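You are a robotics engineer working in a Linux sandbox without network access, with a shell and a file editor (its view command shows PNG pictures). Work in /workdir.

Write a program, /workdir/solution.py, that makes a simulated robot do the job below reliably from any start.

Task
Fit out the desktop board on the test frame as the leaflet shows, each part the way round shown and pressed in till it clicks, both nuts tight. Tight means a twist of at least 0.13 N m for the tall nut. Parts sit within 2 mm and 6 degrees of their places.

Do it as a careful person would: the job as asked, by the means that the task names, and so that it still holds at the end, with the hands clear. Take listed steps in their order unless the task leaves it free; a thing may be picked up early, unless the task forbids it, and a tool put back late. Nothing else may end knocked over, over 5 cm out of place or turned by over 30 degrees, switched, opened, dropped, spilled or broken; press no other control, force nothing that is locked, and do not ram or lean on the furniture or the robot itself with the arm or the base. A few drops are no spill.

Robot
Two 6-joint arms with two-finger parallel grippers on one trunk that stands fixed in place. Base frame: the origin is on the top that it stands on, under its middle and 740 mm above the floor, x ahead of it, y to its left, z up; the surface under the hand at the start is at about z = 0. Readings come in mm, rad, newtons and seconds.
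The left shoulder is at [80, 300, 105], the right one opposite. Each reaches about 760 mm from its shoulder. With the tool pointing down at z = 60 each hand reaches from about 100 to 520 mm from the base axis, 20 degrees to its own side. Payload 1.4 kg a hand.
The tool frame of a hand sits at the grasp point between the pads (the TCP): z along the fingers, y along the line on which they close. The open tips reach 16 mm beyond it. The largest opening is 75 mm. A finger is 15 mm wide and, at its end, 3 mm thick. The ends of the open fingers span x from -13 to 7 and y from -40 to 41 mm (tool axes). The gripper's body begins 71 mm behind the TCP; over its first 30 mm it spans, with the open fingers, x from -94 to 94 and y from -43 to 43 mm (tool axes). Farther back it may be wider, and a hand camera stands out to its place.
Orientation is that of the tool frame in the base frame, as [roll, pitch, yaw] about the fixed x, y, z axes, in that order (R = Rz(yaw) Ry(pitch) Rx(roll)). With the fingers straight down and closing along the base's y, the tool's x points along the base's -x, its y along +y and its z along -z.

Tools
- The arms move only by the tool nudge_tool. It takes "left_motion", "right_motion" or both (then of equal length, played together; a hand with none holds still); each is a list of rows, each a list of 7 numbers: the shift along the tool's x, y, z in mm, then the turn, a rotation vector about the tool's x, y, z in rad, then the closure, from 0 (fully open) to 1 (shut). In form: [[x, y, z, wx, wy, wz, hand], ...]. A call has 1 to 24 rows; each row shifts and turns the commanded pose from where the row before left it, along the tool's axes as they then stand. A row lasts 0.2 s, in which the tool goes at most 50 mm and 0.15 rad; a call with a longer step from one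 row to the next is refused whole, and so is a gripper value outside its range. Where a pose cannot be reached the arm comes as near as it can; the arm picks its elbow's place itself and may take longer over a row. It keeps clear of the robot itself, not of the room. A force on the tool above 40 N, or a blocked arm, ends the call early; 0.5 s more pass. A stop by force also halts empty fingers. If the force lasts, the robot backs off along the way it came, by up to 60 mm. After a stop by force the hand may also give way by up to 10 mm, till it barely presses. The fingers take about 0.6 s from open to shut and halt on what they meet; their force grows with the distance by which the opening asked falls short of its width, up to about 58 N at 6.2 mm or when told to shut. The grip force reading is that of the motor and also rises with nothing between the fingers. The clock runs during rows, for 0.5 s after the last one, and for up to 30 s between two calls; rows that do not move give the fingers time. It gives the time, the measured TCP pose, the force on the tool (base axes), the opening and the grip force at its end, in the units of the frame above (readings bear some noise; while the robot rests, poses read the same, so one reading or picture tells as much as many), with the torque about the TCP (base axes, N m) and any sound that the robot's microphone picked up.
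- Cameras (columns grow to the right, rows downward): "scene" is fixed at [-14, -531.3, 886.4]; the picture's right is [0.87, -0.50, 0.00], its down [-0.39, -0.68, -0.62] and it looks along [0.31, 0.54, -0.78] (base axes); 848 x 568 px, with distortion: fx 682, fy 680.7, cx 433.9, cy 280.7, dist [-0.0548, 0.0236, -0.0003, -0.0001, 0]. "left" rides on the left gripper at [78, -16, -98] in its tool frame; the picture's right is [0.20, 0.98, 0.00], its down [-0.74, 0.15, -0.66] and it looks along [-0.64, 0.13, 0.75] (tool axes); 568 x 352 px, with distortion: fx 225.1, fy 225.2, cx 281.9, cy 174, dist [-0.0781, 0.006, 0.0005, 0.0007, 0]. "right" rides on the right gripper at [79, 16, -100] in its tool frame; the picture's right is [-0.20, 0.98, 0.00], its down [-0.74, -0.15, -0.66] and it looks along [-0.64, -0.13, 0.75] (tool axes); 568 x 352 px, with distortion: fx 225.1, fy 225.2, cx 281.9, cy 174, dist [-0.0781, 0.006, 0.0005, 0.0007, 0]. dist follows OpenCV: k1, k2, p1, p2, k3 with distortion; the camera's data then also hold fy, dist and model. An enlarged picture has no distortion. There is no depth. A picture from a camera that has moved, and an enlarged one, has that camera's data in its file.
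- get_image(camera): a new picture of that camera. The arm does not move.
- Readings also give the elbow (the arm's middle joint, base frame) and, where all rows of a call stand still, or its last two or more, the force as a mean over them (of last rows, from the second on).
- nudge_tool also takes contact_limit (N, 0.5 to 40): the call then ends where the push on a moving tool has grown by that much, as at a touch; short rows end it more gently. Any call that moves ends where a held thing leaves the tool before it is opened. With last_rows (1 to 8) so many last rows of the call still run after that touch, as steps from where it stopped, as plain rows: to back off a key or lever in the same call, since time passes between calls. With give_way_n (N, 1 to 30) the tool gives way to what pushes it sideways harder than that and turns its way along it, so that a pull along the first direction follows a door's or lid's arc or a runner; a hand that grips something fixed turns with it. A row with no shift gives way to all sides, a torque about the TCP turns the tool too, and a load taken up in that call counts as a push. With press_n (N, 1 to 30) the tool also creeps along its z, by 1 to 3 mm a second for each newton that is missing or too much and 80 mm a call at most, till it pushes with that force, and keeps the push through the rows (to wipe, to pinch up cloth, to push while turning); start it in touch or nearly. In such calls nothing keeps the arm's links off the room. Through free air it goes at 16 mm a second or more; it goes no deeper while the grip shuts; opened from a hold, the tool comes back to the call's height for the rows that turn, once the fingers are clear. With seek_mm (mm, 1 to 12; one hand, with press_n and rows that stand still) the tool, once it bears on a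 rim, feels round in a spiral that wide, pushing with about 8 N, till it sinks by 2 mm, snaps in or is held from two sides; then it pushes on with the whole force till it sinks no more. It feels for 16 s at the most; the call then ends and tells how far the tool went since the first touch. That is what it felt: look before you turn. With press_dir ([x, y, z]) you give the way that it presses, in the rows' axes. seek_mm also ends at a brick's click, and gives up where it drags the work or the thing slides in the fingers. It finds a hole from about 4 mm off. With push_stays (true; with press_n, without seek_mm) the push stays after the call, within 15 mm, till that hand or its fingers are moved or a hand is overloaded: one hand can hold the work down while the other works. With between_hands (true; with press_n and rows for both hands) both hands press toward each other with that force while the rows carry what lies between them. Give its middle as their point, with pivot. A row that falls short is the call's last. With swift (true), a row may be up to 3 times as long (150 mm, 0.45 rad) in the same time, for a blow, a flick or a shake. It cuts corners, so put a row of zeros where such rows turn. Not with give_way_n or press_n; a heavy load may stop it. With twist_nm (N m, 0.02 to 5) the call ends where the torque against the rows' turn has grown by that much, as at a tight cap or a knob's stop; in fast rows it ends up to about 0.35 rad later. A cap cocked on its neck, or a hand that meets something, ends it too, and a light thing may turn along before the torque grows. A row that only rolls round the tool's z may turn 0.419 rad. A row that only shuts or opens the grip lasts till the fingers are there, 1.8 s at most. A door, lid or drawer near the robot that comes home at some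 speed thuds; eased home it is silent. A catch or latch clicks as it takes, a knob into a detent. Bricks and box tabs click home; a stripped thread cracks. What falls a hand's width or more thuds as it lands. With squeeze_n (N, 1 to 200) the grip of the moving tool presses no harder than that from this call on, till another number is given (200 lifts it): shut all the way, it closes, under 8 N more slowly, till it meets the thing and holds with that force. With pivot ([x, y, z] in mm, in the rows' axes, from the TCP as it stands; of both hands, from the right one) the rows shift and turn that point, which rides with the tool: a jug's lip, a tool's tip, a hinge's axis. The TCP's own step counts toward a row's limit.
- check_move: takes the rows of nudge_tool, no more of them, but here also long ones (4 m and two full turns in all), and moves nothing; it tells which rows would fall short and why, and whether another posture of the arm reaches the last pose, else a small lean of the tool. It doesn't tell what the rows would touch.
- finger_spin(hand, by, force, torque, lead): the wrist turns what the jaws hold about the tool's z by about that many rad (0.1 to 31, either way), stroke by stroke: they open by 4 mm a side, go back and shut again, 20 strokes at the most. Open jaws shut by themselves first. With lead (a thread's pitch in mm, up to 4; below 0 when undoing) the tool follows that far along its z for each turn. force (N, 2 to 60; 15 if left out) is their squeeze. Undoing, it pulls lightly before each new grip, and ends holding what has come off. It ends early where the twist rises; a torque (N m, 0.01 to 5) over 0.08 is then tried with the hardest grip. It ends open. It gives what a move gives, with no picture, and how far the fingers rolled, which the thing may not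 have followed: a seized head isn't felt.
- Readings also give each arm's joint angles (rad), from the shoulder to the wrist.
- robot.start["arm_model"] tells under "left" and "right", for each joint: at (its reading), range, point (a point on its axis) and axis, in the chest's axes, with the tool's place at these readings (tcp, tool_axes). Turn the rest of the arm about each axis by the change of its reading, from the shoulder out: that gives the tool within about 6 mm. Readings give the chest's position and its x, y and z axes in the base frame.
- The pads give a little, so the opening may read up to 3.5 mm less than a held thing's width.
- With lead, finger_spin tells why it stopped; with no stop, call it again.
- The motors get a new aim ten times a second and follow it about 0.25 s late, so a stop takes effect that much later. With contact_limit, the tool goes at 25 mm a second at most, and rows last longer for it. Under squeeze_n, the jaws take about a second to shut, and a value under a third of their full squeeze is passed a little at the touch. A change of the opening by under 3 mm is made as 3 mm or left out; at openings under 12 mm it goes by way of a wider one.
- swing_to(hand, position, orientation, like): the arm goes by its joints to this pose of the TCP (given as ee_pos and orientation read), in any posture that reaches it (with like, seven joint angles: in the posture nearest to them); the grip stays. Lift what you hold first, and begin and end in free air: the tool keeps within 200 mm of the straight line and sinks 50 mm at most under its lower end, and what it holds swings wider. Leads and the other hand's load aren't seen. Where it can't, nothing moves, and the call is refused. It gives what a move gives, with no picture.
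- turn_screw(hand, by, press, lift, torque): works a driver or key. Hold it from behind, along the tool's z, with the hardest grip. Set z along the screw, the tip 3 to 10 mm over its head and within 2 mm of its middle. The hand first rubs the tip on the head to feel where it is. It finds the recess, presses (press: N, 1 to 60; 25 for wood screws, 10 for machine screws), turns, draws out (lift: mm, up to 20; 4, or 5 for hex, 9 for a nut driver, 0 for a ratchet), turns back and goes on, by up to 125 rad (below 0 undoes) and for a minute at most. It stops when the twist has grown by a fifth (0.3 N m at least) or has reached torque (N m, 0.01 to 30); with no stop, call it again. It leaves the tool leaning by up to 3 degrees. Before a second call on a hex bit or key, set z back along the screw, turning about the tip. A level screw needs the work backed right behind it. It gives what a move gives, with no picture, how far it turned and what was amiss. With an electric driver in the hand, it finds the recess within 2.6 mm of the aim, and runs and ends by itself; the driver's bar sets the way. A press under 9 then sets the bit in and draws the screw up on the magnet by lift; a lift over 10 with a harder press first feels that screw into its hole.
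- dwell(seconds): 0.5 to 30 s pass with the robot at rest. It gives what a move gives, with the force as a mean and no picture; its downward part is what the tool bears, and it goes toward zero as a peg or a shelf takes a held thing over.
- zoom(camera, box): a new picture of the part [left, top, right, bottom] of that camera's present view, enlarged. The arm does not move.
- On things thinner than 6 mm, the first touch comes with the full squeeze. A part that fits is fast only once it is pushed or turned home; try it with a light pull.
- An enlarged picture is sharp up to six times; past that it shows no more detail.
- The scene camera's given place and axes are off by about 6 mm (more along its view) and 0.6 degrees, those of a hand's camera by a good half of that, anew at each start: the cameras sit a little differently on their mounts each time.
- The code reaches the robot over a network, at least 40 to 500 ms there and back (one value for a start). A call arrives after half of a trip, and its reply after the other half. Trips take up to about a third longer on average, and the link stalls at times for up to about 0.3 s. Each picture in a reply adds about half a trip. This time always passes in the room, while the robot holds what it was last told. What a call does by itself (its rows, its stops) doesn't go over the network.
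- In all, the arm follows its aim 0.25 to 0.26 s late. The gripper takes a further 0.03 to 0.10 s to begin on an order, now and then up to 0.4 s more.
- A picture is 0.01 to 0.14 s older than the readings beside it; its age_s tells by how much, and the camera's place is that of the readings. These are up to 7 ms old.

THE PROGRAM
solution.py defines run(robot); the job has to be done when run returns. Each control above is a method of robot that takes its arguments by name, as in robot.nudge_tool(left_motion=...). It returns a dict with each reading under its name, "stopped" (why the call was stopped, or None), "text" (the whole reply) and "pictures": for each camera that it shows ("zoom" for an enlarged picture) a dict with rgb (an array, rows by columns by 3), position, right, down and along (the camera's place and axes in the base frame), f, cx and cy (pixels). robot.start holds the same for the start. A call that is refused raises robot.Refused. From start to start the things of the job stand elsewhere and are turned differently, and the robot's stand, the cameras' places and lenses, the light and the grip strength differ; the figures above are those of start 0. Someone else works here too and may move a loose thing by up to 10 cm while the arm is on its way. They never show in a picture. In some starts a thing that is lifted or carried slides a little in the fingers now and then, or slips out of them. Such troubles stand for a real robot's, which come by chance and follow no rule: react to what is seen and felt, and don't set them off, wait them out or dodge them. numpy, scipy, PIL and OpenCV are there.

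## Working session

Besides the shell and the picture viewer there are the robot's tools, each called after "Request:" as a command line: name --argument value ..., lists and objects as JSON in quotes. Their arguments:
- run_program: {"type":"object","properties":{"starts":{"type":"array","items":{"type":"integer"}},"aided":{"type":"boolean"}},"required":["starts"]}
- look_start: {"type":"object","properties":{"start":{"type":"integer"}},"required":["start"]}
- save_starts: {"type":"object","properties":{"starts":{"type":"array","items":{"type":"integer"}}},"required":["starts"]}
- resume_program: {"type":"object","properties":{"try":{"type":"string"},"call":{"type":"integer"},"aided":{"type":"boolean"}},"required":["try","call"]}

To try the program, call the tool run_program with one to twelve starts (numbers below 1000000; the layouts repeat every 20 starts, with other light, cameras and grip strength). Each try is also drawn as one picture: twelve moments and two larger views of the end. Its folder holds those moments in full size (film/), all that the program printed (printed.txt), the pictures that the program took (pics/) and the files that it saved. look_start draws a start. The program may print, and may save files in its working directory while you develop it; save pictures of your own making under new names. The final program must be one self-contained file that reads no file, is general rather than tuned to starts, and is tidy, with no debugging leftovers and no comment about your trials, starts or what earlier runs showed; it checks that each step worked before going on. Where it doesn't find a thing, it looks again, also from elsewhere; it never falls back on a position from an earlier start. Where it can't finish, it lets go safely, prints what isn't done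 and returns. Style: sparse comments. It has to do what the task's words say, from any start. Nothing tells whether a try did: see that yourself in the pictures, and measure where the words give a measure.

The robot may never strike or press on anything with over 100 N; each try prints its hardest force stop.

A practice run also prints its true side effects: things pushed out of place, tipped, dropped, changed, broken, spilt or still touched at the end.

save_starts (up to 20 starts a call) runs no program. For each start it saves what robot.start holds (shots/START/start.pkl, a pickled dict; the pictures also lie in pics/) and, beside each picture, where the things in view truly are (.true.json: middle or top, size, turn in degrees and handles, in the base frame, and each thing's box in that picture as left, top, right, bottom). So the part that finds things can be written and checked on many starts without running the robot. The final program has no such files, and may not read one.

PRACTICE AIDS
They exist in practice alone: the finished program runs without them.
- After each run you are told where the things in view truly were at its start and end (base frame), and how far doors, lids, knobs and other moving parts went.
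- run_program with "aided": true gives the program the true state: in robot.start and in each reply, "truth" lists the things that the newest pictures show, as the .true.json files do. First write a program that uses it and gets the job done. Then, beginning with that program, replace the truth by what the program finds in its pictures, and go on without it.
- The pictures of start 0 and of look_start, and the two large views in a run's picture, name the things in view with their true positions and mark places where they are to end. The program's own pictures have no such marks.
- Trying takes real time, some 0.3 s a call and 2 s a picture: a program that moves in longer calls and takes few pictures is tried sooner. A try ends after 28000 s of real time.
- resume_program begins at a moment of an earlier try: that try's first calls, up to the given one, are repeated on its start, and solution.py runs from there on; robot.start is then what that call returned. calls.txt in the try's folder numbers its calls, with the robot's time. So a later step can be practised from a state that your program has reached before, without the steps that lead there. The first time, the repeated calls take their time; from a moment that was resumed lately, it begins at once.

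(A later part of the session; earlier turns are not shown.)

```bash
cd /workdir && cat src/c_vision.py src/d_arm.py
```

```text
# ---------------------------------------------------------------- vision

POSE_NOISE = np.repeat([0.4, 0.002], 3)


class Camera:
    """A pinhole camera at pose C."""

    def __init__(self, C, f, size=(568, 352), c=None):
        self.C, self.f, self.size = C, f, np.array(size, float)
        self.c = self.size / 2 if c is None else np.array(c, float)

    def pixels(self, P):
        return P[..., :2] / np.maximum(P[..., 2:], 1.0) * self.f + self.c

    def project(self, P):
        return self.pixels(app(inv(self.C), P))

    def inside(self, uv, margin=0.0):
        return np.all((uv >= margin) & (uv <= self.size - 1 - margin), -1)

    def cast(self, uv, scene):
        """For each pixel the depth, the index in the scene, the colour and the normal of what it shows."""
        rays = np.c_[(uv - self.c) / self.f, np.ones(len(uv))]
        depth, which = np.full(len(uv), 1e5), np.full(len(uv), -1)
        colour, normal = np.full((len(uv), 3), np.nan), np.zeros((len(uv), 3))
        if not len(uv):
            return depth, which, colour, normal
        first, last = uv.min(0), uv.max(0)
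        for k, (shape, T) in enumerate(scene):
            M = inv(self.C) @ T
            P = app(M, shape.V)
            corners = self.pixels(P)
            low, high = np.minimum.reduceat(corners, shape.starts), np.maximum.reduceat(corners, shape.starts)
            shown = np.all((low <= last) & (high >= first), 1) & (np.maximum.reduceat(P[:, 2], shape.starts) > 1)
            N = shape.N @ M[:3, :3].T
            D = shape.D + N @ M[:3, 3]
            for s in np.flatnonzero(shown):
                f0, f1 = shape.spans[s][2:]
                i = np.flatnonzero((uv[:, 0] >= low[s, 0]) & (uv[:, 0] <= high[s, 0])
                                   & (uv[:, 1] >= low[s, 1]) & (uv[:, 1] <= high[s, 1]))
                if not len(i):
                    continue
                slope = rays[i] @ N[f0:f1].T
                t = D[f0:f1] / np.where(slope == 0, 1e-12, slope)
                entry = np.where(slope < 0, t, -1e9)
                face, near = entry.argmax(1), entry.max(1)
                hit = (near <= np.where(slope >= 0, t, 1e9).min(1)) & (near > 0) & (near < depth[i] + 1e-4)
                i, face = i[hit], face[hit] + f0
                depth[i], which[i], colour[i] = near[hit], k, shape.colours[face]
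                normal[i] = shape.N[face] @ T[:3, :3].T
        return depth, which, colour * (0.68 + 0.32 * normal[:, 2:]), normal


class View(Camera):
    """An undistorted picture. Views of one stand share the error of their pose, whose spread is doubt."""

    def __init__(self, picture, C, gain=1.0):
        rgb = np.ascontiguousarray(picture["rgb"])
        super().__init__(C, float(picture["f"]), rgb.shape[1::-1], (picture["cx"], picture["cy"]))
        if picture.get("dist") is not None:
            K = np.array([[self.f, 0, self.c[0]], [0, self.f, self.c[1]], [0, 0, 1]])
            rgb = cv2.undistort(rgb, K, np.array(picture["dist"], float))
        self.rgb = cv2.GaussianBlur(rgb.astype(np.float32) * np.float32(gain / 255), (0, 0), 0.7)
        self.stand, self.doubt, self.rough = object(), np.diag(POSE_NOISE * 1.5), C
        self.own, self.others = [], []

    def hidden_by(self):
        return [(shape, self.C @ T) for shape, T in self.own] + self.others

    def read(self, uv):
        uv = np.asarray(uv, np.float32)
        flat = uv.reshape(-1, 2)
        padded = np.resize(flat, (len(flat) // 512 + 1, 512, 2))
        out = cv2.remap(self.rgb, padded, None, cv2.INTER_LINEAR, borderMode=cv2.BORDER_REPLICATE)
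        return out.reshape(-1, 3)[:len(flat)].reshape(*uv.shape[:-1], 3)


class Edges:
    """Points on the visible edges of the first thing in a scene, and the picture's edges near them."""

    def __init__(self, view, scene, spacing=5.0, most=900):
        shape, T = scene[0]
        self.view, M = view, inv(view.C) @ T
        front = (shape.N @ inv(M)[:3, 3] > shape.D)[shape.faces].sum(1)
        P = app(M, shape.V)
        e = np.flatnonzero((front > 0) & ~(shape.smooth & (front == 2)) & (P[shape.E, 2].min(1) > 20))
        ends = view.pixels(P)[shape.E[e]]
        run = ends[:, 1] - ends[:, 0]
        length = np.linalg.norm(run, axis=1)
        count = np.minimum(length / spacing + np.arange(len(e)) * 0.618 % 1, 600).astype(int)
        k = np.repeat(np.arange(len(e)), count)
        t = (np.arange(len(k)) - np.repeat(np.cumsum(count) - count, count) + 0.5) / count[k]
        ab = shape.E[e[k]]
        X = shape.V[ab[:, 0]] * (1 - t[:, None]) + shape.V[ab[:, 1]] * t[:, None]
        Q = app(M, X)
        uv, n = view.pixels(Q), run[k][:, ::-1] * [1, -1] / length[k, None]
        i = np.flatnonzero(view.inside(uv, 4))
        if len(i) > 2 * most:
            i = i[np.linspace(0, len(i) - 1, 2 * most).astype(int)]
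        m = len(i)
        depth, which, colour, normal = view.cast(np.vstack([uv[i], uv[i] + 1.2 * n[i], uv[i] - 1.2 * n[i]]), scene)
        z, a, b = Q[i, 2], slice(m, 2 * m), slice(2 * m, 3 * m)
        contrast = colour[a] - colour[b]
        strength = np.nan_to_num(np.linalg.norm(contrast, axis=1), nan=0.25)
        crease = np.sum(normal[a] * normal[b], 1) < 0.85
        jump = abs(depth[a] - depth[b]) > 2.5
        covered = ((which[a] > 0) & (depth[a] < z - 2)) | ((which[b] > 0) & (depth[b] < z - 2))
        keep = (depth[:m] > z - 0.15) & ~covered & ((which[a] == 0) | (which[b] == 0))
        keep &= (strength > 0.03) | crease | jump
        i = i[keep]
        self.X, self.uv, self.n, self.ends, self.t = X[i], uv[i], n[i], ab[i], t[i]
        self.sides, self.contrast = (colour[a][keep], colour[b][keep]), np.nan_to_num(contrast[keep])
        self.outline = (which[a] != which[b])[keep]
        self.weight = np.clip(0.25 + 2.5 * strength[keep], 0, 1)
        self.scale = view.f / max(float(np.median(z)) if m else 1e3, 1.0)

    def rate(self, g, i=slice(None)):
        """How well colour gradients g (points by candidates by 3) pass for these edges, from 0 to 1."""
        size = np.linalg.norm(g, axis=-1) + 1e-6
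        want = np.linalg.norm(self.contrast[i], axis=1)[:, None] + 1e-6
        agree = np.einsum("ikc,ic->ik", g, self.contrast[i]) / size / want
        sure = np.clip((want - 0.1) / 0.3, 0, 0.9)
        return size / (size + 0.03 + 0.08 * want) * (1 - sure + sure * np.clip(agree, 0, 1))

    def search(self, reach):
        reach = int(np.clip(np.ceil(reach), 3, 80))
        s = np.arange(-reach - 2, reach + 3.0)
        line, along = self.uv[:, None] + s[:, None] * self.n[:, None], self.n[:, None, ::-1] * [1.3, -1.3]
        profile = (self.view.read(line - along) + self.view.read(line) + self.view.read(line + along)) / 3
        g = profile[:, 2:] - profile[:, :-2]
        size = np.linalg.norm(g, axis=2)
        a, b, c = size[:, :-2], size[:, 1:-1], size[:, 2:]
        score = np.where((b > a) & (b >= c) & (b > 0.018) & self.view.inside(line[:, 2:-2], 1),
                         self.rate(g[:, 1:-1]), 0)
        offset = s[2:-2] + np.clip(0.5 * (a - c) / np.minimum(a - 2 * b + c, -1e-9), -0.5, 0.5)
        best = np.argsort(-score * np.exp(-0.5 * (offset / reach) ** 2), 1)[:, :4]
        self.score = np.take_along_axis(score, best, 1)
        self.aims = np.sum(self.uv * self.n, 1)[:, None] + np.take_along_axis(offset, best, 1)
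        return self

    def pull(self, M, blur):
        """Weighted misfits in pixels at the camera-from-thing pose M, and their slopes for a small step of M."""
        Q = app(M, self.X)
        miss = np.sum(self.view.pixels(Q) * self.n, 1)[:, None] - self.aims
        like = self.score ** 2 * np.exp(-0.5 * (miss / blur) ** 2)
        total = like.sum(1)
        g = np.c_[self.n, -np.sum(self.n * Q[:, :2], 1) / Q[:, 2]] * (self.view.f / Q[:, 2:]) @ M[:3, :3]
        return (np.sum(like * miss, 1) / (total + 1e-12), self.weight * total / (total + 0.04),
                np.c_[g, np.cross(self.X, g)])

    def match(self, M, blur=1.3):
        """The weight of the points that lie on an edge of the picture, and that of all."""
        miss = np.sum(self.view.pixels(app(M, self.X)) * self.n, 1)[:, None] - self.aims
        hit = np.max(np.minimum(self.score / 0.55, 1) * np.exp(-0.5 * (miss / blur) ** 2), 1, initial=0)
        return np.array([hit @ self.weight, self.weight.sum()])

    def slide(self, reach):
        """The shift in the picture, of up to reach pixels, that puts most points on edges."""
        if len(self.X) < 10:
            return np.zeros(2)
        i = np.linspace(0, len(self.X) - 1, min(len(self.X), 260)).astype(int)
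        stride = max(1.0, reach / 16)
        grid = np.arange(-reach, reach + 0.1, stride)
        moves = np.stack(np.meshgrid(grid, grid), -1).reshape(-1, 2)
        at, n = self.uv[i, None] + moves, self.n[i, None] * max(1.0, 0.7 * stride)
        fit = self.rate(self.view.read(at + n) - self.view.read(at - n), i) * self.view.inside(at)
        total = self.weight[i] @ fit ** 2
        return moves[np.argmax(total * (1 - 0.06 * np.sum(moves ** 2, 1) / reach ** 2))]


def solve(edges, relative, x, blurs):
    """Gauss-Newton: the values x, of unit spread, for which relative(x) lays the edges on the pictures."""
    for blur in blurs:
        now = relative(x)
        moved = np.array([relative(x + 1e-4 * d) for d in np.eye(len(x))])
        H, b = np.eye(len(x)), x.copy()
        for k, (e, M) in enumerate(zip(edges, now)):
            if len(e.X):
                D = inv(M) @ moved[:, k]
                px = max(blur * e.scale, 0.9)
                miss, weight, J = e.pull(M, px)
                J = J @ np.c_[D[:, :3, 3], D[:, 2, 1], D[:, 0, 2], D[:, 1, 0]].T / 1e-4
                weight = weight / (1.2 + 0.6 * px) ** 2
                H, b = H + J.T @ (J * weight[:, None]), b + J.T @ (miss * weight)
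        x = x - np.linalg.solve(H, b)
    return x, np.linalg.inv(H)


def stages(start, end=0.25):
    """Blurs in mm, from coarse to fine."""
    return np.geomspace(max(start, end), end, 2 + int(np.log(max(start / end, 1)) / np.log(1.9)))


def share(matches):
    hit, total = np.sum([np.zeros(2), *matches], 0)
    return hit / (total + 3)


def fit_camera(view, doubt, blur, scene):
    """Moves a view so that the fixtures lie on its picture. Gives the share of edges met, and the covariance."""
    start, x = view.C, np.zeros(6)
    for b in stages(blur, 0.3):
        edges = Edges(view, [(FIXTURES, HERE)] + scene + view.hidden_by())
        x, covariance = solve([edges.search(2.5 * b * edges.scale)], lambda x: [inv(start @ step(doubt @ x))], x,
                              [b, b, 0.8 * b, 0.6 * b])
        view.C = start @ step(doubt @ x)
    return share([edges.match(inv(view.C))]), doubt @ covariance @ doubt.T


def greenness(rgb):
    return np.log((rgb[..., 1] + 0.02) / (np.maximum(rgb[..., 0], rgb[..., 2]) + 0.02))


def plane(low, high, cell, z):
    x, y = np.meshgrid(*(np.arange(a, b, cell) for a, b in zip(low, high)), indexing="ij")
    return np.stack([x, y, np.broadcast_to(z, x.shape)], -1)


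def find_mat(view):
    """Where the green mat with the test frame on it seems to lie, as a level pose."""
    cell, span = 4.0, np.array([200, 300])
    P = plane(-span - 220, span + 220, cell, MAT_Z)
    uv = view.project(P)
    seen = np.clip((greenness(view.read(uv)) - 0.07) / 0.04, -1, 1) * view.inside(uv)
    best = []
    for yaw in np.radians(np.arange(-18, 19, 2)):
        x, y = np.moveaxis(plane(-span, span, cell, 0) @ rz(yaw), -1, 0)[:2]
        green = (ground((x, y)) == MAT_Z) & ((abs(x) > 104) | (abs(y) > 124))
        score = cv2.matchTemplate(seen.astype(np.float32), np.where(green, 1, -0.5).astype(np.float32), cv2.TM_CCORR)
        i = np.unravel_index(score.argmax(), score.shape)
        best.append((score[i], yaw, *(np.array(i) * cell - 220)))
    _, yaw, x, y = max(best)
    return pose(rz(yaw), (x, y, 0))


# ---------------------------------------------------------------- arms

JOINT_LOW = np.array([-2.58, -1.535, 0.035, -1.535, 0.035, -2.059])
JOINT_HIGH = np.array([3.019, 2.059, 3.054, 1.535, 3.106, 2.059])
UPPER, FORE, BEND, WRIST, TCP = 264.0, np.hypot(60, 245), np.arctan2(60, 245), 74.0, np.array([44, 0, 166.35])
OPEN = 75.0
# Spreads of the arm's errors: joint offsets, base pose, camera mount, and the sag of four joints.
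ERROR_SPREAD = np.r_[[0.025] * 5, 0.04, 20, 20, 3, 0.007, 0.007, 0.05, [0.5] * 3, [0.004] * 3, 8e-4, 15e-4, 5e-3, 5e-3]
SAG = np.array([17e-4, 35e-4, 12e-3, 15e-3])


def chain(side, q):
    """Shoulder, elbow, the two wrist joints and the tool's pose, in the base frame."""
    R = rz(side * q[..., 0])
    shoulder = np.array([60, -300 * side, 105]) + 20 * R[..., 0]
    elbow = shoulder + UPPER * (R @ ry(q[..., 1]))[..., 2]
    wrist = elbow + FORE * (R @ ry(q[..., 1] + q[..., 2] - BEND))[..., 2]
    R = R @ ry(q[..., 1] + q[..., 2] + q[..., 3])
    flange = wrist + WRIST * R[..., 2]
    R = R @ rx(side * (q[..., 4] - PI / 2)) @ rz(side * q[..., 5])
    return shoulder, elbow, wrist, flange, pose(R, flange + R @ TCP)


def inverse(side, T):
    """The joint angles for tool poses in the base frame; NaN where they are too far."""
    R = T[..., :3, :3]
    w = T[..., :3, 3] - R @ TCP - [60, -300 * side, 105]
    yaw = np.arctan2(w[..., 1], w[..., 0])
    R = rz(-yaw) @ R
    pitch = np.arctan2(R[..., 0, 2], R[..., 2, 2]) % (2 * PI)
    R = ry(-pitch) @ R
    r, z = np.hypot(w[..., 0], w[..., 1]) - 20 - WRIST * np.sin(pitch), w[..., 2] - WRIST * np.cos(pitch)
    k = (r * r + z * z - UPPER ** 2 - FORE ** 2) / (2 * UPPER * FORE)
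    bend = np.arccos(np.where(abs(k) < 1, k, np.nan))
    lift = np.arctan2(r, z) - np.arctan2(FORE * np.sin(bend), UPPER + FORE * np.cos(bend))
    return np.stack([side * yaw, lift, bend + BEND, pitch - lift - bend - BEND,
                     PI / 2 + side * np.arctan2(-R[..., 1, 2], R[..., 2, 2]),
                     side * np.arctan2(-R[..., 0, 1], R[..., 0, 0])], -1)


def gravity(q):
    """The weight's rough torque on joints two to five, in N m."""
    pitch, lean = q[..., 1] + q[..., 2] + q[..., 3], q[..., 4] - PI / 2
    wrist = (0.9 + 0.64 * np.cos(lean)) * np.sin(pitch)
    elbow = wrist + 4.8 * np.sin(q[..., 1] + q[..., 2] - BEND)
    return np.stack([elbow + 7.9 * np.sin(q[..., 1]), elbow, wrist, 0.64 * np.sin(lean) * np.cos(pitch)], -1)


def strain(q):
    """How awkward postures are; infinite where they are out of range."""
    room = np.minimum(q - JOINT_LOW, JOINT_HIGH - q)
    room[..., 2] = np.minimum(room[..., 2], (q[..., 2] - BEND - 0.3) / 2)
    room[..., 4] -= 0.25
    cost = np.sum(np.maximum(0, 1 - room / 0.3) ** 2, -1)
    return np.where(np.all(room > 0.04, -1), cost, np.inf)


def camera_pose(picture):
    u, _, v = np.linalg.svd(np.column_stack([picture["right"], picture["down"], picture["along"]]))
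    return pose(u @ v, picture["position"])


class Arm:
    """One arm: its readings, and what its camera has taught about their errors."""

    def __init__(self, name, start):
        self.name, self.side = name, 1 if name == "right" else -1
        self.take(start)
        self.lens = start["pictures"][name]
        self.mount = self.stated_mount = inv(self.reading) @ camera_pose(self.lens)
        self.rough_base = shift(-330, 0, TABLE_Z)
        self.errors, self.sightings = np.zeros(len(ERROR_SPREAD)), []
        self.gain = np.ones(3, np.float32)
        self.closure = 0.0
        self.load = self.other = None

    def place(self, reading):
        self.reading, q = reading, inverse(self.side, reading)
        if np.all(abs(q - self.q) < 0.1):
            self.q = q

    def take(self, reply):
        self.q = np.delete(np.array(reply[self.name + "_joint angles"], float), 2)
        self.place(pose(Rotation.from_euler("xyz", reply[self.name + "_orientation"]).as_matrix(),
                        reply[self.name + "_ee_pos"]))
        self.opening = max(float(reply[self.name + "_opening"]), 0.0)
        self.force = np.array(reply.get(self.name + "_mean force", reply[self.name + "_force"]), float)

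    def droop(self, q):
        return self.errors[:6] + np.insert((SAG + self.errors[18:]) * gravity(q), [0, 4], 0, -1)

    @property
    def base(self):
        return self.rough_base @ step(self.errors[6:12])

    @property
    def eye(self):
        """The camera in the tool frame."""
        return self.mount @ step(self.errors[12:18])

    @property
    def tool(self):
        return self.tool_at(self.q)

    def tool_at(self, q):
        return self.base @ chain(self.side, q + self.droop(q))[-1]

    def joints(self, T):
        """The readings at which the tool truly stands at T."""
        q = inverse(self.side, inv(self.base) @ T)
        return q - self.droop(q - self.droop(q))

    def balls(self, q):
        """Centres of balls that cover the links, from the elbow's side to the wrist."""
        shoulder, elbow, wrist, flange, _ = chain(self.side, q + self.droop(q))
        knee = elbow + rz(self.side * q[0]) @ ry(q[1] + q[2]) @ [-60, 0, 30]
        return app(self.base, np.vstack([np.linspace(shoulder, elbow, 7), np.linspace(knee, wrist, 7),
                                         (wrist + flange) / 2, flange]))

    def learn(self, C, covariance):
        """Refits the errors with one more measured camera pose."""
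        self.sightings.append((self.q, C, np.linalg.inv(np.linalg.cholesky(covariance + np.diag(POSE_NOISE ** 2)))))
        Q, seen, white = map(np.array, zip(*self.sightings))

        def misfit(x):
            self.errors = x * ERROR_SPREAD
            D = inv(seen) @ self.tool_at(Q) @ self.eye
            miss = np.c_[D[:, :3, 3], Rotation.from_matrix(D[:, :3, :3]).as_rotvec()]
            miss = (white @ miss[..., None])[..., 0]
            return np.r_[(miss / (1 + np.sum(miss ** 2, 1, keepdims=True) / 20) ** 0.25).ravel(), x]

        return misfit(least_squares(misfit, self.errors / ERROR_SPREAD, max_nfev=30).x)

    def doubt(self):
        """The covariance of the camera's present pose, in its own axes."""
        best, Q = self.errors, np.array([self.q] + [s[0] for s in self.sightings])
        back, slopes = inv(self.tool_at(Q) @ self.eye), []
        for change in np.diag(ERROR_SPREAD):
            self.errors = best + 1e-3 * change
            D = back @ self.tool_at(Q) @ self.eye
            slopes.append(np.c_[D[:, :3, 3], D[:, 2, 1], D[:, 0, 2], D[:, 1, 0]] / 1e-3)
        self.errors, J = best, np.stack(slopes, -1)
        H = np.eye(len(best)) + sum((s[2] @ j).T @ (s[2] @ j) for s, j in zip(self.sightings, J[1:]))
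        return J[0] @ np.linalg.solve(H, J[0].T) + np.diag(POSE_NOISE ** 2)


class Posture:
    """The room that an arm takes at readings q; a load is a shape and its pose in the tool frame."""
    LINK = 42.0

    def __init__(self, arm, q, opening, load=None):
        self.tool, self.balls = arm.tool_at(q), arm.balls(q)
        self.hand = self.cloud = app(self.tool, hand_cloud(arm.side, opening))
        self.shapes = [(hand_model(arm.side, round(opening)), self.tool)]
        if load:
            self.shapes.append((load[0], self.tool @ load[1]))
            self.cloud = np.vstack([self.hand, app(self.tool @ load[1], load[0].cloud(4))])

    def from_balls(self, balls):
        return float(np.min(np.linalg.norm(self.cloud[::3, None] - balls, axis=-1))) - self.LINK

    def room(self, scene, reach):
        return min(clearance(self.cloud, scene, reach), self.from_balls(self.balls[2:12]),
                   clearance(self.balls[8:], scene, reach + self.LINK) - self.LINK)

    def links_apart(self, other):
        links = np.min(np.linalg.norm(self.balls[:, None] - other.balls, axis=-1)) - 2 * self.LINK
        return min(links, self.from_balls(other.balls), other.from_balls(self.balls)) - 10

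    def apart(self, other, reach):
        return min(self.links_apart(other), clearance(self.cloud, other.shapes, reach))
```

```bash
cd /workdir && cat src/e_rig.py src/f_survey.py; cat solution.py; for f in build proxy dbg hooks rp1 fake; do echo "# --- $f"; cat dev/$f.py; done
```

```text
# ---------------------------------------------------------------- moving and looking

SAFE_Z, MARGIN = 50.0, 12.0


class Trouble(Exception):
    """A step did not work."""


def outlooks():
    """Ways from a target to the camera, and camera turns that show it clear of the fingers, ahead or to a side."""
    k = np.arange(150)
    height, around = 1 - 0.85 * k / len(k), 2.4 * k
    ways = np.c_[np.sqrt(1 - height ** 2) * np.cos(around), np.sqrt(1 - height ** 2) * np.sin(around), height]
    local = np.array([rz(roll) @ swing((aside, -0.42, 1), EZ) for aside in (0, -0.6, 0.6)
                      for roll in np.arange(14) * PI / 7])
    return np.repeat(ways, len(local), 0), np.concatenate([swing(EZ, -way) @ local for way in ways])


WAYS, OUTLOOKS = outlooks()


class Rig:
    """The robot's controls, with collision-checked moves."""

    def __init__(self, robot):
        self.robot, self.things, self.chance = robot, [], np.random.default_rng(0)
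        self.left, self.right = self.arms = Arm("left", robot.start), Arm("right", robot.start)
        self.left.other, self.right.other = self.right, self.left

    def call(self, control, **arguments):
        try:
            reply = getattr(self.robot, control)(**arguments)
        except self.robot.Refused as refusal:
            raise Trouble(f"{control} was refused: {refusal}") from refusal
        if "left_ee_pos" in reply:
            for arm in self.arms:
                arm.take(reply)
        return reply

    def loose(self, *but):
        return [(t.shape, t.T) for t in self.things if t.T is not None and t.holder is None and t not in but]

    def scene(self, *but):
        return [(FIXTURES, HERE), (TABLE, HERE), (BACKDROP, HERE), (STAND, self.left.base)] + self.loose(*but)

    @staticmethod
    def posture(arm, q=None):
        return Posture(arm, arm.q if q is None else q, arm.opening, arm.load and (arm.load.shape, arm.load.in_hand))

    def play(self, arm, path, **options):
        """Moves through joint readings, one row each."""
        poses = [arm.reading, *chain(arm.side, np.array(path))[-1]]
        rows = [[*map(float, twist(inv(A) @ B)), arm.closure] for A, B in zip(poses, poses[1:])]
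        for i in range(0, len(rows), 24):
            reply = self.call("nudge_tool", **{arm.name + "_motion": rows[i:i + 24]}, **options)
            if reply["stopped"]:
                break
        return reply

    def line(self, arm, T, stride=25.0, rest=0, **options):
        """Moves the tool straight to T."""
        start = arm.tool
        distance, turn = gap(start, T)
        n = int(max(distance / stride, turn / 0.12)) + 1
        path = arm.joints(np.array([blend(start, T, min(k / n, 1)) for k in range(1, n + rest + 1)]))
        if not np.all((path > JOINT_LOW) & (path < JOINT_HIGH)):
            raise Trouble(f"the {arm.name} arm cannot go straight there")
        return self.play(arm, path, **options)

    def jaws(self, arm, opening, **options):
        arm.closure = float(np.clip(1 - opening / OPEN, 0, 1))
        return self.call("nudge_tool", **{arm.name + "_motion": [[0, 0, 0, 0, 0, 0, arm.closure]]}, **options)

    @staticmethod
    def divide(arm, corners, stride, turn):
        """Joint readings along a way through corners, in steps of at most stride mm and turn rad."""
        fine = np.vstack([np.linspace(a, b, 40) for a, b in zip(corners, corners[1:])])
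        T = chain(arm.side, fine)[-1]
        D = inv(T[:-1]) @ T[1:]
        steps = np.maximum(np.linalg.norm(D[:, :3, 3], axis=1) / stride,
                           Rotation.from_matrix(D[:, :3, :3]).magnitude() / turn)
        along = np.r_[0, np.cumsum(steps)]
        marks = np.linspace(0, along[-1], int(along[-1]) + 2)
        return np.array([np.interp(marks, along, q) for q in fine.T]).T

    def route(self, arm, goal):
        """Corners of a free way to the readings goal, which climbs steeply from low ends."""
        scene, other = self.scene(), self.posture(arm.other)

        def survey(q):
            posture = self.posture(arm, q)
            return np.array([min(posture.room(scene, MARGIN), posture.apart(other, MARGIN)), posture.cloud[:, 2].min()])

        def free(corners):
            path = self.divide(arm, corners, 10, 0.08)
            for k in sorted(range(1, len(path) - 1), key=lambda k: -(k & -k)):
                least = np.minimum(ends[0] + k * slope, ends[1] + (len(path) - 1 - k) * slope)
                if np.any(survey(path[k]) < np.minimum(least, [MARGIN - 2, SAFE_Z])):
                    return False
            return True

        def raised(q, by):
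            lifted = arm.joints(shift(0, 0, by) @ arm.tool_at(q))
            return lifted if np.isfinite(strain(lifted)) else q - [0, by / 400, 0, 0, 0, 0]

        ends, slope = [survey(q) - [1.5, 6] for q in (arm.q, goal)], np.array([1.0, 3.5])
        middle = (arm.q + goal) / 2
        vias = [[]] + [via for by in (40, 80, 140) for via in (
            [raised(middle, by)], [raised(goal, by)], [raised(arm.q, by)], [raised(arm.q, by), raised(goal, by)])]
        for k in range(150):
            detour = middle + self.chance.normal(0, 0.2 + k / 300, 6) - [0, 0.2, 0, 0, 0, 0]
            vias.append([raised(arm.q, 50), detour, raised(goal, 50)] if k % 3 else [detour])
        for via in vias:
            if all(np.isfinite(strain(q)) for q in via) and free([arm.q, *via, goal]):
                return [arm.q, *via, goal]
        return None

    def travel(self, arm, goal):
        corners = self.route(arm, goal)
        if corners is None:
            raise Trouble(f"no free way for the {arm.name} arm")
        stopped = self.play(arm, self.divide(arm, corners, 45, 0.14)[1:])["stopped"]
        if stopped:
            raise Trouble(f"the {arm.name} arm was stopped: {stopped}")

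    def park(self, arm):
        """Takes an arm out of the other one's way."""
        goal = np.array([-0.45, 0.05, 1.25, 1.45, PI / 2, 0])
        if np.max(abs(goal - arm.q)[:3]) > 0.15:
            self.travel(arm, goal)

    def viewpoint(self, arm, points, distances, cost, but=()):
        """Readings from which the camera sees the points, by least cost(directions to the camera, readings)."""
        centre = (points.min(0) + points.max(0)) / 2
        C = np.concatenate([pose(OUTLOOKS, centre + d * WAYS) for d in distances])
        q, ways = arm.joints(C @ inv(arm.eye)), np.tile(WAYS, (len(distances), 1))
        total = strain(q) + cost(ways, q) + 0.15 * np.max(abs(q - arm.q), 1) + 2 * np.sum(ways * C[:, :3, 2], 1) + 2
        total += np.repeat(0.25 * np.arange(len(distances)), len(OUTLOOKS))
        scene, other, best = self.scene(), self.posture(arm.other), (np.inf, None)
        cover = self.loose(*but) + [(FIXTURES, HERE)] + other.shapes[:1]
        for k in np.argsort(np.nan_to_num(total, nan=np.inf))[:600]:
            if not total[k] < best[0]:
                break
            posture = self.posture(arm, q[k])
            if (posture.cloud[:, 2].min() > 25 and posture.room(scene, 20) >= 20
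                    and posture.apart(other, 25) >= 25):
                best = min(best, (total[k] + 3 * self.hidden(C[k], points, cover, other.balls), k))
        if best[1] is None:
            raise Trouble(f"the {arm.name} camera finds no place to look from")
        return q[best[1]]

    @staticmethod
    def hidden(C, points, cover, balls):
        """The share of the points that a camera at C cannot see."""
        camera, P = Camera(C, 225.0), app(inv(C), points)
        behind = camera.cast(camera.pixels(P), cover)[0] < P[:, 2] - 2
        B = app(inv(C), balls)
        t = np.clip(P @ B.T / np.sum(P * P, 1, keepdims=True), 0, 1)
        return np.mean(behind | (np.linalg.norm(t[..., None] * P[:, None] - B, axis=-1).min(1) < Posture.LINK))

    def snap(self, arm, box=None, stand=None):
        """A picture from the arm's camera, of the box if given."""
        if box is None:
            picture = self.call("get_image", camera=arm.name)["pictures"][arm.name]
        else:
            picture = self.call("zoom", camera=arm.name, box=[int(round(b)) for b in box])["pictures"]["zoom"]
        arm.place(camera_pose(picture) @ inv(arm.stated_mount))
        view = View(picture, arm.tool @ arm.eye, arm.gain)
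        view.arm, view.stand = arm, stand or view.stand
        view.own = [(hand_model(arm.side, round(2 * arm.opening) / 2, True), inv(arm.eye))]
        view.others = [(hand_model(arm.other.side, round(arm.other.opening)), arm.other.tool)]
        return view

    def shoot(self, arm, points, spare=8.0, stand=None):
        """A picture enlarged on the points, with spare mm around them."""
        lens, P = arm.lens, app(inv(arm.tool @ arm.eye), points)
        P[:, 2] = np.maximum(P[:, 2], 0.6 * np.hypot(P[:, 0], P[:, 1]))
        K = np.array([[lens["f"], 0, lens["cx"]], [0, lens["f"], lens["cy"]], [0, 0, 1]])
        size = np.array(lens["rgb"].shape[1::-1], float)
        uv = cv2.projectPoints(P, np.zeros(3), np.zeros(3), K, np.array(lens["dist"], float))[0][:, 0]
        pad = spare * lens["f"] / P[:, 2].mean()
        low, high = np.clip(uv.min(0) - pad, 0, size), np.clip(uv.max(0) + pad, 0, size)
        half = size / 2 * np.clip(np.max((high - low) / size), 1 / 6, 0.95)
        centre = np.clip((low + high) / 2, half, size - half)
        return self.snap(arm, [*(centre - half), *(centre + half)], stand)


# ---------------------------------------------------------------- calibration and survey

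# Targets on an arm's own side: x, y, distance, the way to the camera, and the wrist's roll.
BOARD_LOOKS = ((0, 10, 250, (-0.3, 0.3, 1), -1.3), (0, 0, 220, (-0.9, 0.2, 1), -0.2), (0, 10, 230, (0, 0.9, 1), 1.3))
AREA_LOOKS = ((-140, 80, 270, (0, 0, 1), 0.8), (30, 220, 260, (0, 0, 1), 0.8), (20, 390, 260, (0, 0, 1), 0.8),
              (-130, 410, 250, (0, 0.2, 1), 1.2), (-130, 240, 250, (0.1, 0, 1), -1.2), (-20, 300, 280, (0, 0, 1), -1.2))


class Surveyor(Rig):
    """Learns the arms' errors from pictures of the fingers and the board."""

    def look_down(self, arm, x, y, distance, way, roll):
        way, target = unit(np.array(way) * [1, -arm.side, 1]), np.array([[x, -arm.side * y, 10]])
        self.travel(arm, self.viewpoint(arm, target, [distance, distance - 45],
                                        lambda ways, q: 8 * (1 - ways @ way) + 0.5 * abs(q[:, 5] - roll)))
        return target

    def fit_mount(self, arm, views):
        """Finds the camera's true place on the hand from the fingers' outlines."""
        spread, found = np.array([4, 4, 7, 0.006, 0.006, 0.006]), []
        behind = (TABLE, pose(rx(PI), (0, 0, 200)))
        for depth in -1.3, 0, 1.3:
            x = np.array([0, 0, depth, 0, 0, 0])
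            for blur in stages(4, 0.2):
                for view in views:
                    view.C = arm.stated_mount @ step(spread * x)
                edges = [Edges(view, [(view.own[0][0], HERE), behind], 4) for view in views]
                edges = [e.search(2.5 * blur * e.scale) for e in edges]
                x = solve(edges, lambda x: [inv(arm.stated_mount @ step(spread * x))] * len(edges), x, [blur] * 4)[0]
            mount = arm.stated_mount @ step(spread * x)
            found.append((share([e.match(inv(mount)) for e in edges]), depth, mount))
        quality, _, mount = max(found)
        if quality > 0.6:
            arm.mount = mount
        return quality > 0.6

    def register(self, arm, view):
        """Fits a view to the fixtures and lets the arm learn from it."""
        doubt = arm.doubt()
        blur = float(np.sqrt(np.trace(doubt[:3, :3]) + 250 ** 2 * np.trace(doubt[3:, 3:])))
        start, found = view.C, []
        for way in ((0, 0), (1, 0), (-1, 0), (0, 1), (0, -1))[:5 if blur > 4 else 1]:
            view.C = start @ pose(rmat([*np.multiply(way, min(blur, 15) / 300), 0]))
            found.append((*fit_camera(view, 3 * np.linalg.cholesky(doubt), min(0.7 * blur, 9), self.loose()), view.C))
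            if found[-1][0] > 0.62:
                break
        quality, covariance, C = max(found, key=lambda f: f[0])
        if quality > 0.45:
            arm.learn(C, covariance)
        view.C = view.rough = C if quality > 0.45 else start
        return quality > 0.45

    def meet_board(self, arm):
        """The first sight of the board, and of the arm's own fingers."""
        for x, y, way in (0, 0, (-0.25, 0.1, 1)), (20, 80, (-0.2, 0.3, 1)), (0, -70, (-0.5, 0.5, 1)):
            self.look_down(arm, x, y, 400, way, 0)
            view = self.snap(arm)
            green = view.rgb[greenness(view.rgb) > 0.1]
            if len(green) > 2000:
                arm.gain *= np.float32(np.array(MAT) / np.median(green, 0))
            fingers = []
            for opening in 30, OPEN:
                self.jaws(arm, opening)
                fingers.append(self.snap(arm, [154, 110, 414, 271]))
            if self.fit_mount(arm, fingers):
                view = self.snap(arm)
                arm.rough_base = inv(find_mat(view)) @ arm.rough_base
                view.C = arm.tool @ arm.eye
                if self.register(arm, view):
                    return
        raise Trouble("the board is not to be seen")

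    def survey(self, arm, looks):
        views = []
        for look in looks:
            views.append(self.shoot(arm, self.look_down(arm, *look), 125))
            self.register(arm, views[-1])
        return views

    def calibrate(self):
        views = []
        self.park(self.right)
        for arm in self.arms:
            self.meet_board(arm)
            if not arm.other.sightings:
                arm.other.rough_base = arm.base
            views += self.survey(arm, BOARD_LOOKS + AREA_LOOKS)
            self.park(arm)
        return views
import sys; sys.path.insert(0,'/workdir/dev')
from hooks import *
def run(robot):
    install(False); t=time.time(); robot=Log(robot); r=Surveyor(robot)
    r.calibrate(); TR={}
    for n,a,rep in records('calls.pkl'):
        for th in rep.get('truth') or []: TR[th['name'],tuple(th['centre'])]=th
    B=[np.array(c)+[95,-175,0] for (n,c) in TR if 'processor' in n][0]; B[2]=29.5
    out=[]
    for (n,c),th in TR.items():
        if any(k in n for k in('graphics','power','beeper')) or 'test card' in n and th['tilt']>20:
            p=np.array(c)-B; a=r.right if c[1]<0 else r.left; rad=max(th['size'])/2
            for az in (0.5,2.6,4.7):
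                way=unit([np.cos(az),np.sin(az),1.1])
                try: r.travel(a,r.viewpoint(a,p[None]+[0,0,10],[190,230],lambda w,q:5*(1-w@way)))
                except Trouble as e: print(e); continue
                v=r.shoot(a,p[None],rad+6); out.append((n,th,p,robot.n,v.C,v.hidden_by()[0][1],a.opening))
            r.park(a) if a is r.left else None
    pickle.dump((B,TR,out),open('close.pkl','wb'))
    print(robot.t,time.time()-t,[len(a.sightings) for a in r.arms])
# --- build
import glob,sys
def source(upto='z'):
    return ''.join(open(f).read() for f in sorted(glob.glob('/workdir/src/[a-z]_*.py')) if f.split('/')[-1][0]<=upto)
if __name__=='__main__':
    s=source(); open('/workdir/dev/sol.py','w').write(s)
    if len(sys.argv)>1 and sys.argv[1]=='final': open('/workdir/solution.py','w').write(s)
# --- proxy
import pickle,cv2,numpy as np,time,glob,copy
class Log:
    """wraps robot, logs every call"""
    def __init__(s,r):
        s.r=r; s.start=r.start; s.Refused=r.Refused; s.f=open('calls.pkl','wb'); s.n=0; s.t=0; s.put(('start',{},r.start))
    def put(s,rec):
        rep=dict(rec[2])
        if rep.get('pictures'): rep['pictures']={k:{**p,'rgb':cv2.imencode('.png',p['rgb'])[1]} for k,p in rep['pictures'].items()}
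        pickle.dump((rec[0],rec[1],rep),s.f); s.f.flush()
    def __getattr__(s,name):
        def f(**k):
            try: rep=getattr(s.r,name)(**k)
            except s.Refused as e: s.put((name,k,{'refused':str(e)})); raise
            s.n+=1; s.t=rep.get('t',s.t); s.put((name,k,rep)); return rep
        return f
def records(path):
    if not path.endswith('.pkl'): path=glob.glob(f'/workdir/runs/{int(path):03d}_*/calls.pkl')[0]
    f=open(path,'rb'); out=[]
    while True:
        try: out.append(pickle.load(f))
        except EOFError: return out
def dec(rep):
    rep=dict(rep)
    if rep.get('pictures'): rep['pictures']={k:{**p,'rgb':cv2.imdecode(p['rgb'],1)} for k,p in rep['pictures'].items()}
    return rep
class End(BaseException): pass
class Replay:
    class Refused(Exception): pass
    def __init__(s,run,upto=None):
        s.R=records(str(run))[:upto]; s.start=dec(s.R[0][2]); s.n=0; s.t=0
    def __getattr__(s,name):
        def f(**k):
            s.n+=1
            if s.n>=len(s.R): raise End('log ends')
            n,a,rep=s.R[s.n]
            if n!=name: raise End(f'diverged at {s.n}: {name} vs {n}')
            if 'refused' in rep: raise s.Refused(rep['refused'])
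            s.t=rep.get('t',s.t); return dec(rep)
        return f
# --- dbg
import sys,time; sys.path.insert(0,'/workdir/dev')
import sol
from sol import *
from proxy import *
from mont import mont
np.set_printoptions(precision=2,suppress=True,linewidth=170)
def draw(view,scene,scale=1,which=None,text=None):
    im=cv2.resize(np.ascontiguousarray((np.clip(view.rgb[...,::-1],0,1)*255).astype(np.uint8)),None,fx=scale,fy=scale,interpolation=cv2.INTER_CUBIC)
    for k in (range(len(scene)) if which is None else which):
        e=Edges(view,[scene[k]]+scene[:k]+scene[k+1:],spacing=4/scale,most=4000)
        for u in e.uv: cv2.circle(im,tuple(np.round(((u+.5)*scale-.5)).astype(int)),0,(255,0,255) if k%2==0 else (0,255,255),-1)
    if text: cv2.putText(im,text,(3,im.shape[0]-6),0,.5,(0,0,0),3); cv2.putText(im,text,(3,im.shape[0]-6),0,.5,(0,255,255),1)
    return im
def tw(T): v=twist(T); return np.r_[v[:3],np.degrees(v[3:])]
def wrap(owner,name,after):
    f=getattr(owner,name)
    def g(*a,**k):
        t=time.process_time(); r=f(*a,**k); after(r,time.process_time()-t,*a,**k); return r
    setattr(owner,name,g)
# --- hooks
from dbg import *
import os
def install(verbose=True):
    def reg(r,dt,self,arm,view):
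        e=Edges(view,[(FIXTURES,HERE)]+view.hidden_by()).search(3); q=share([e.match(inv(view.C))])
        print(arm.name[0],'reg',r,f'{q:.2f}',tw(inv(arm.tool@arm.eye)@view.C),'pre',tw(inv(view.pre)@view.C),f'{dt:.1f}s')
    f=Surveyor.register
    def g(self,arm,view): view.pre=view.C; return f(self,arm,view)
    Surveyor.register=g
    if verbose:
        wrap(Surveyor,'register',reg)
        wrap(Surveyor,'fit_mount',lambda r,dt,self,arm,views:print(arm.name,'mount',r,tw(inv(arm.stated_mount)@arm.mount),f'{dt:.1f}s'))
# --- rp1
import sys; sys.path.insert(0,'/workdir/dev')
from hooks import *
install()
r=Surveyor(Replay(f'/workdir/runs/{sys.argv[1]}/calls.pkl')); V=r.calibrate()
for a in r.arms:
    print(a.gain,np.degrees(SAG+a.errors[18:]))
    for q,C,W in a.sightings: print('   ',tw(inv(C)@a.tool_at(q)@a.eye),np.sqrt(np.diag(np.linalg.inv(W.T@W)))[:3])
mont([draw(v,[(FIXTURES,HERE)]+v.hidden_by(),1,[0]) for v in V[3:9]+V[12:]],'/tmp/a.png',3,.9)
# --- fake
import sys; sys.path.insert(0,'/workdir/dev')
from dbg import *
class Fake:
    class Refused(Exception): pass
    def __init__(s,n): s.start=pickle.load(open(f'/workdir/shots/{n}/start.pkl','rb')); s.st=dict(s.start); s.t=0
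    def nudge_tool(s,**k):
        for h,sd in(('left',-1),('right',1)):
            if h+'_motion' in k:
                T=pose(Rotation.from_euler('xyz',s.st[h+'_orientation']).as_matrix(),s.st[h+'_ee_pos'])
                for r in k[h+'_motion']:
                    assert norm(r[:3])<=50 and norm(r[3:6])<=.15,r
                    T=T@step(np.array(r[:6])); s.t+=.2
                s.t+=.8; s.st[h+'_opening']=75*(1-r[6]); s.st[h+'_ee_pos']=T[:3,3]; s.st[h+'_orientation']=Rotation.from_matrix(T[:3,:3]).as_euler('xyz'); s.st[h+'_joint angles']=np.insert(inverse(sd,T),2,0)
        return dict(s.st)
if __name__=='__main__':
  f=Fake(1); r=Surveyor(f); r.park(r.right); print(r.right.reading[:3,3])
  for a in r.arms:
    r.look_down(a,0,0,400,(-.25,.1,1),0); print(a.q,(a.tool@a.eye)[:3,3],a.tool[:3,3])
    for b in r.arms: b.rough_base=shift(-355,100,TABLE_Z)
    for l in BOARD_LOOKS+AREA_LOOKS:
        t=time.time(); r.look_down(a,*l); print(l,a.q,(a.tool@a.eye)[:3,3].round(),a.tool[:3,3].round(),round(f.t),round(time.time()-t,2))
    r.park(a)
```

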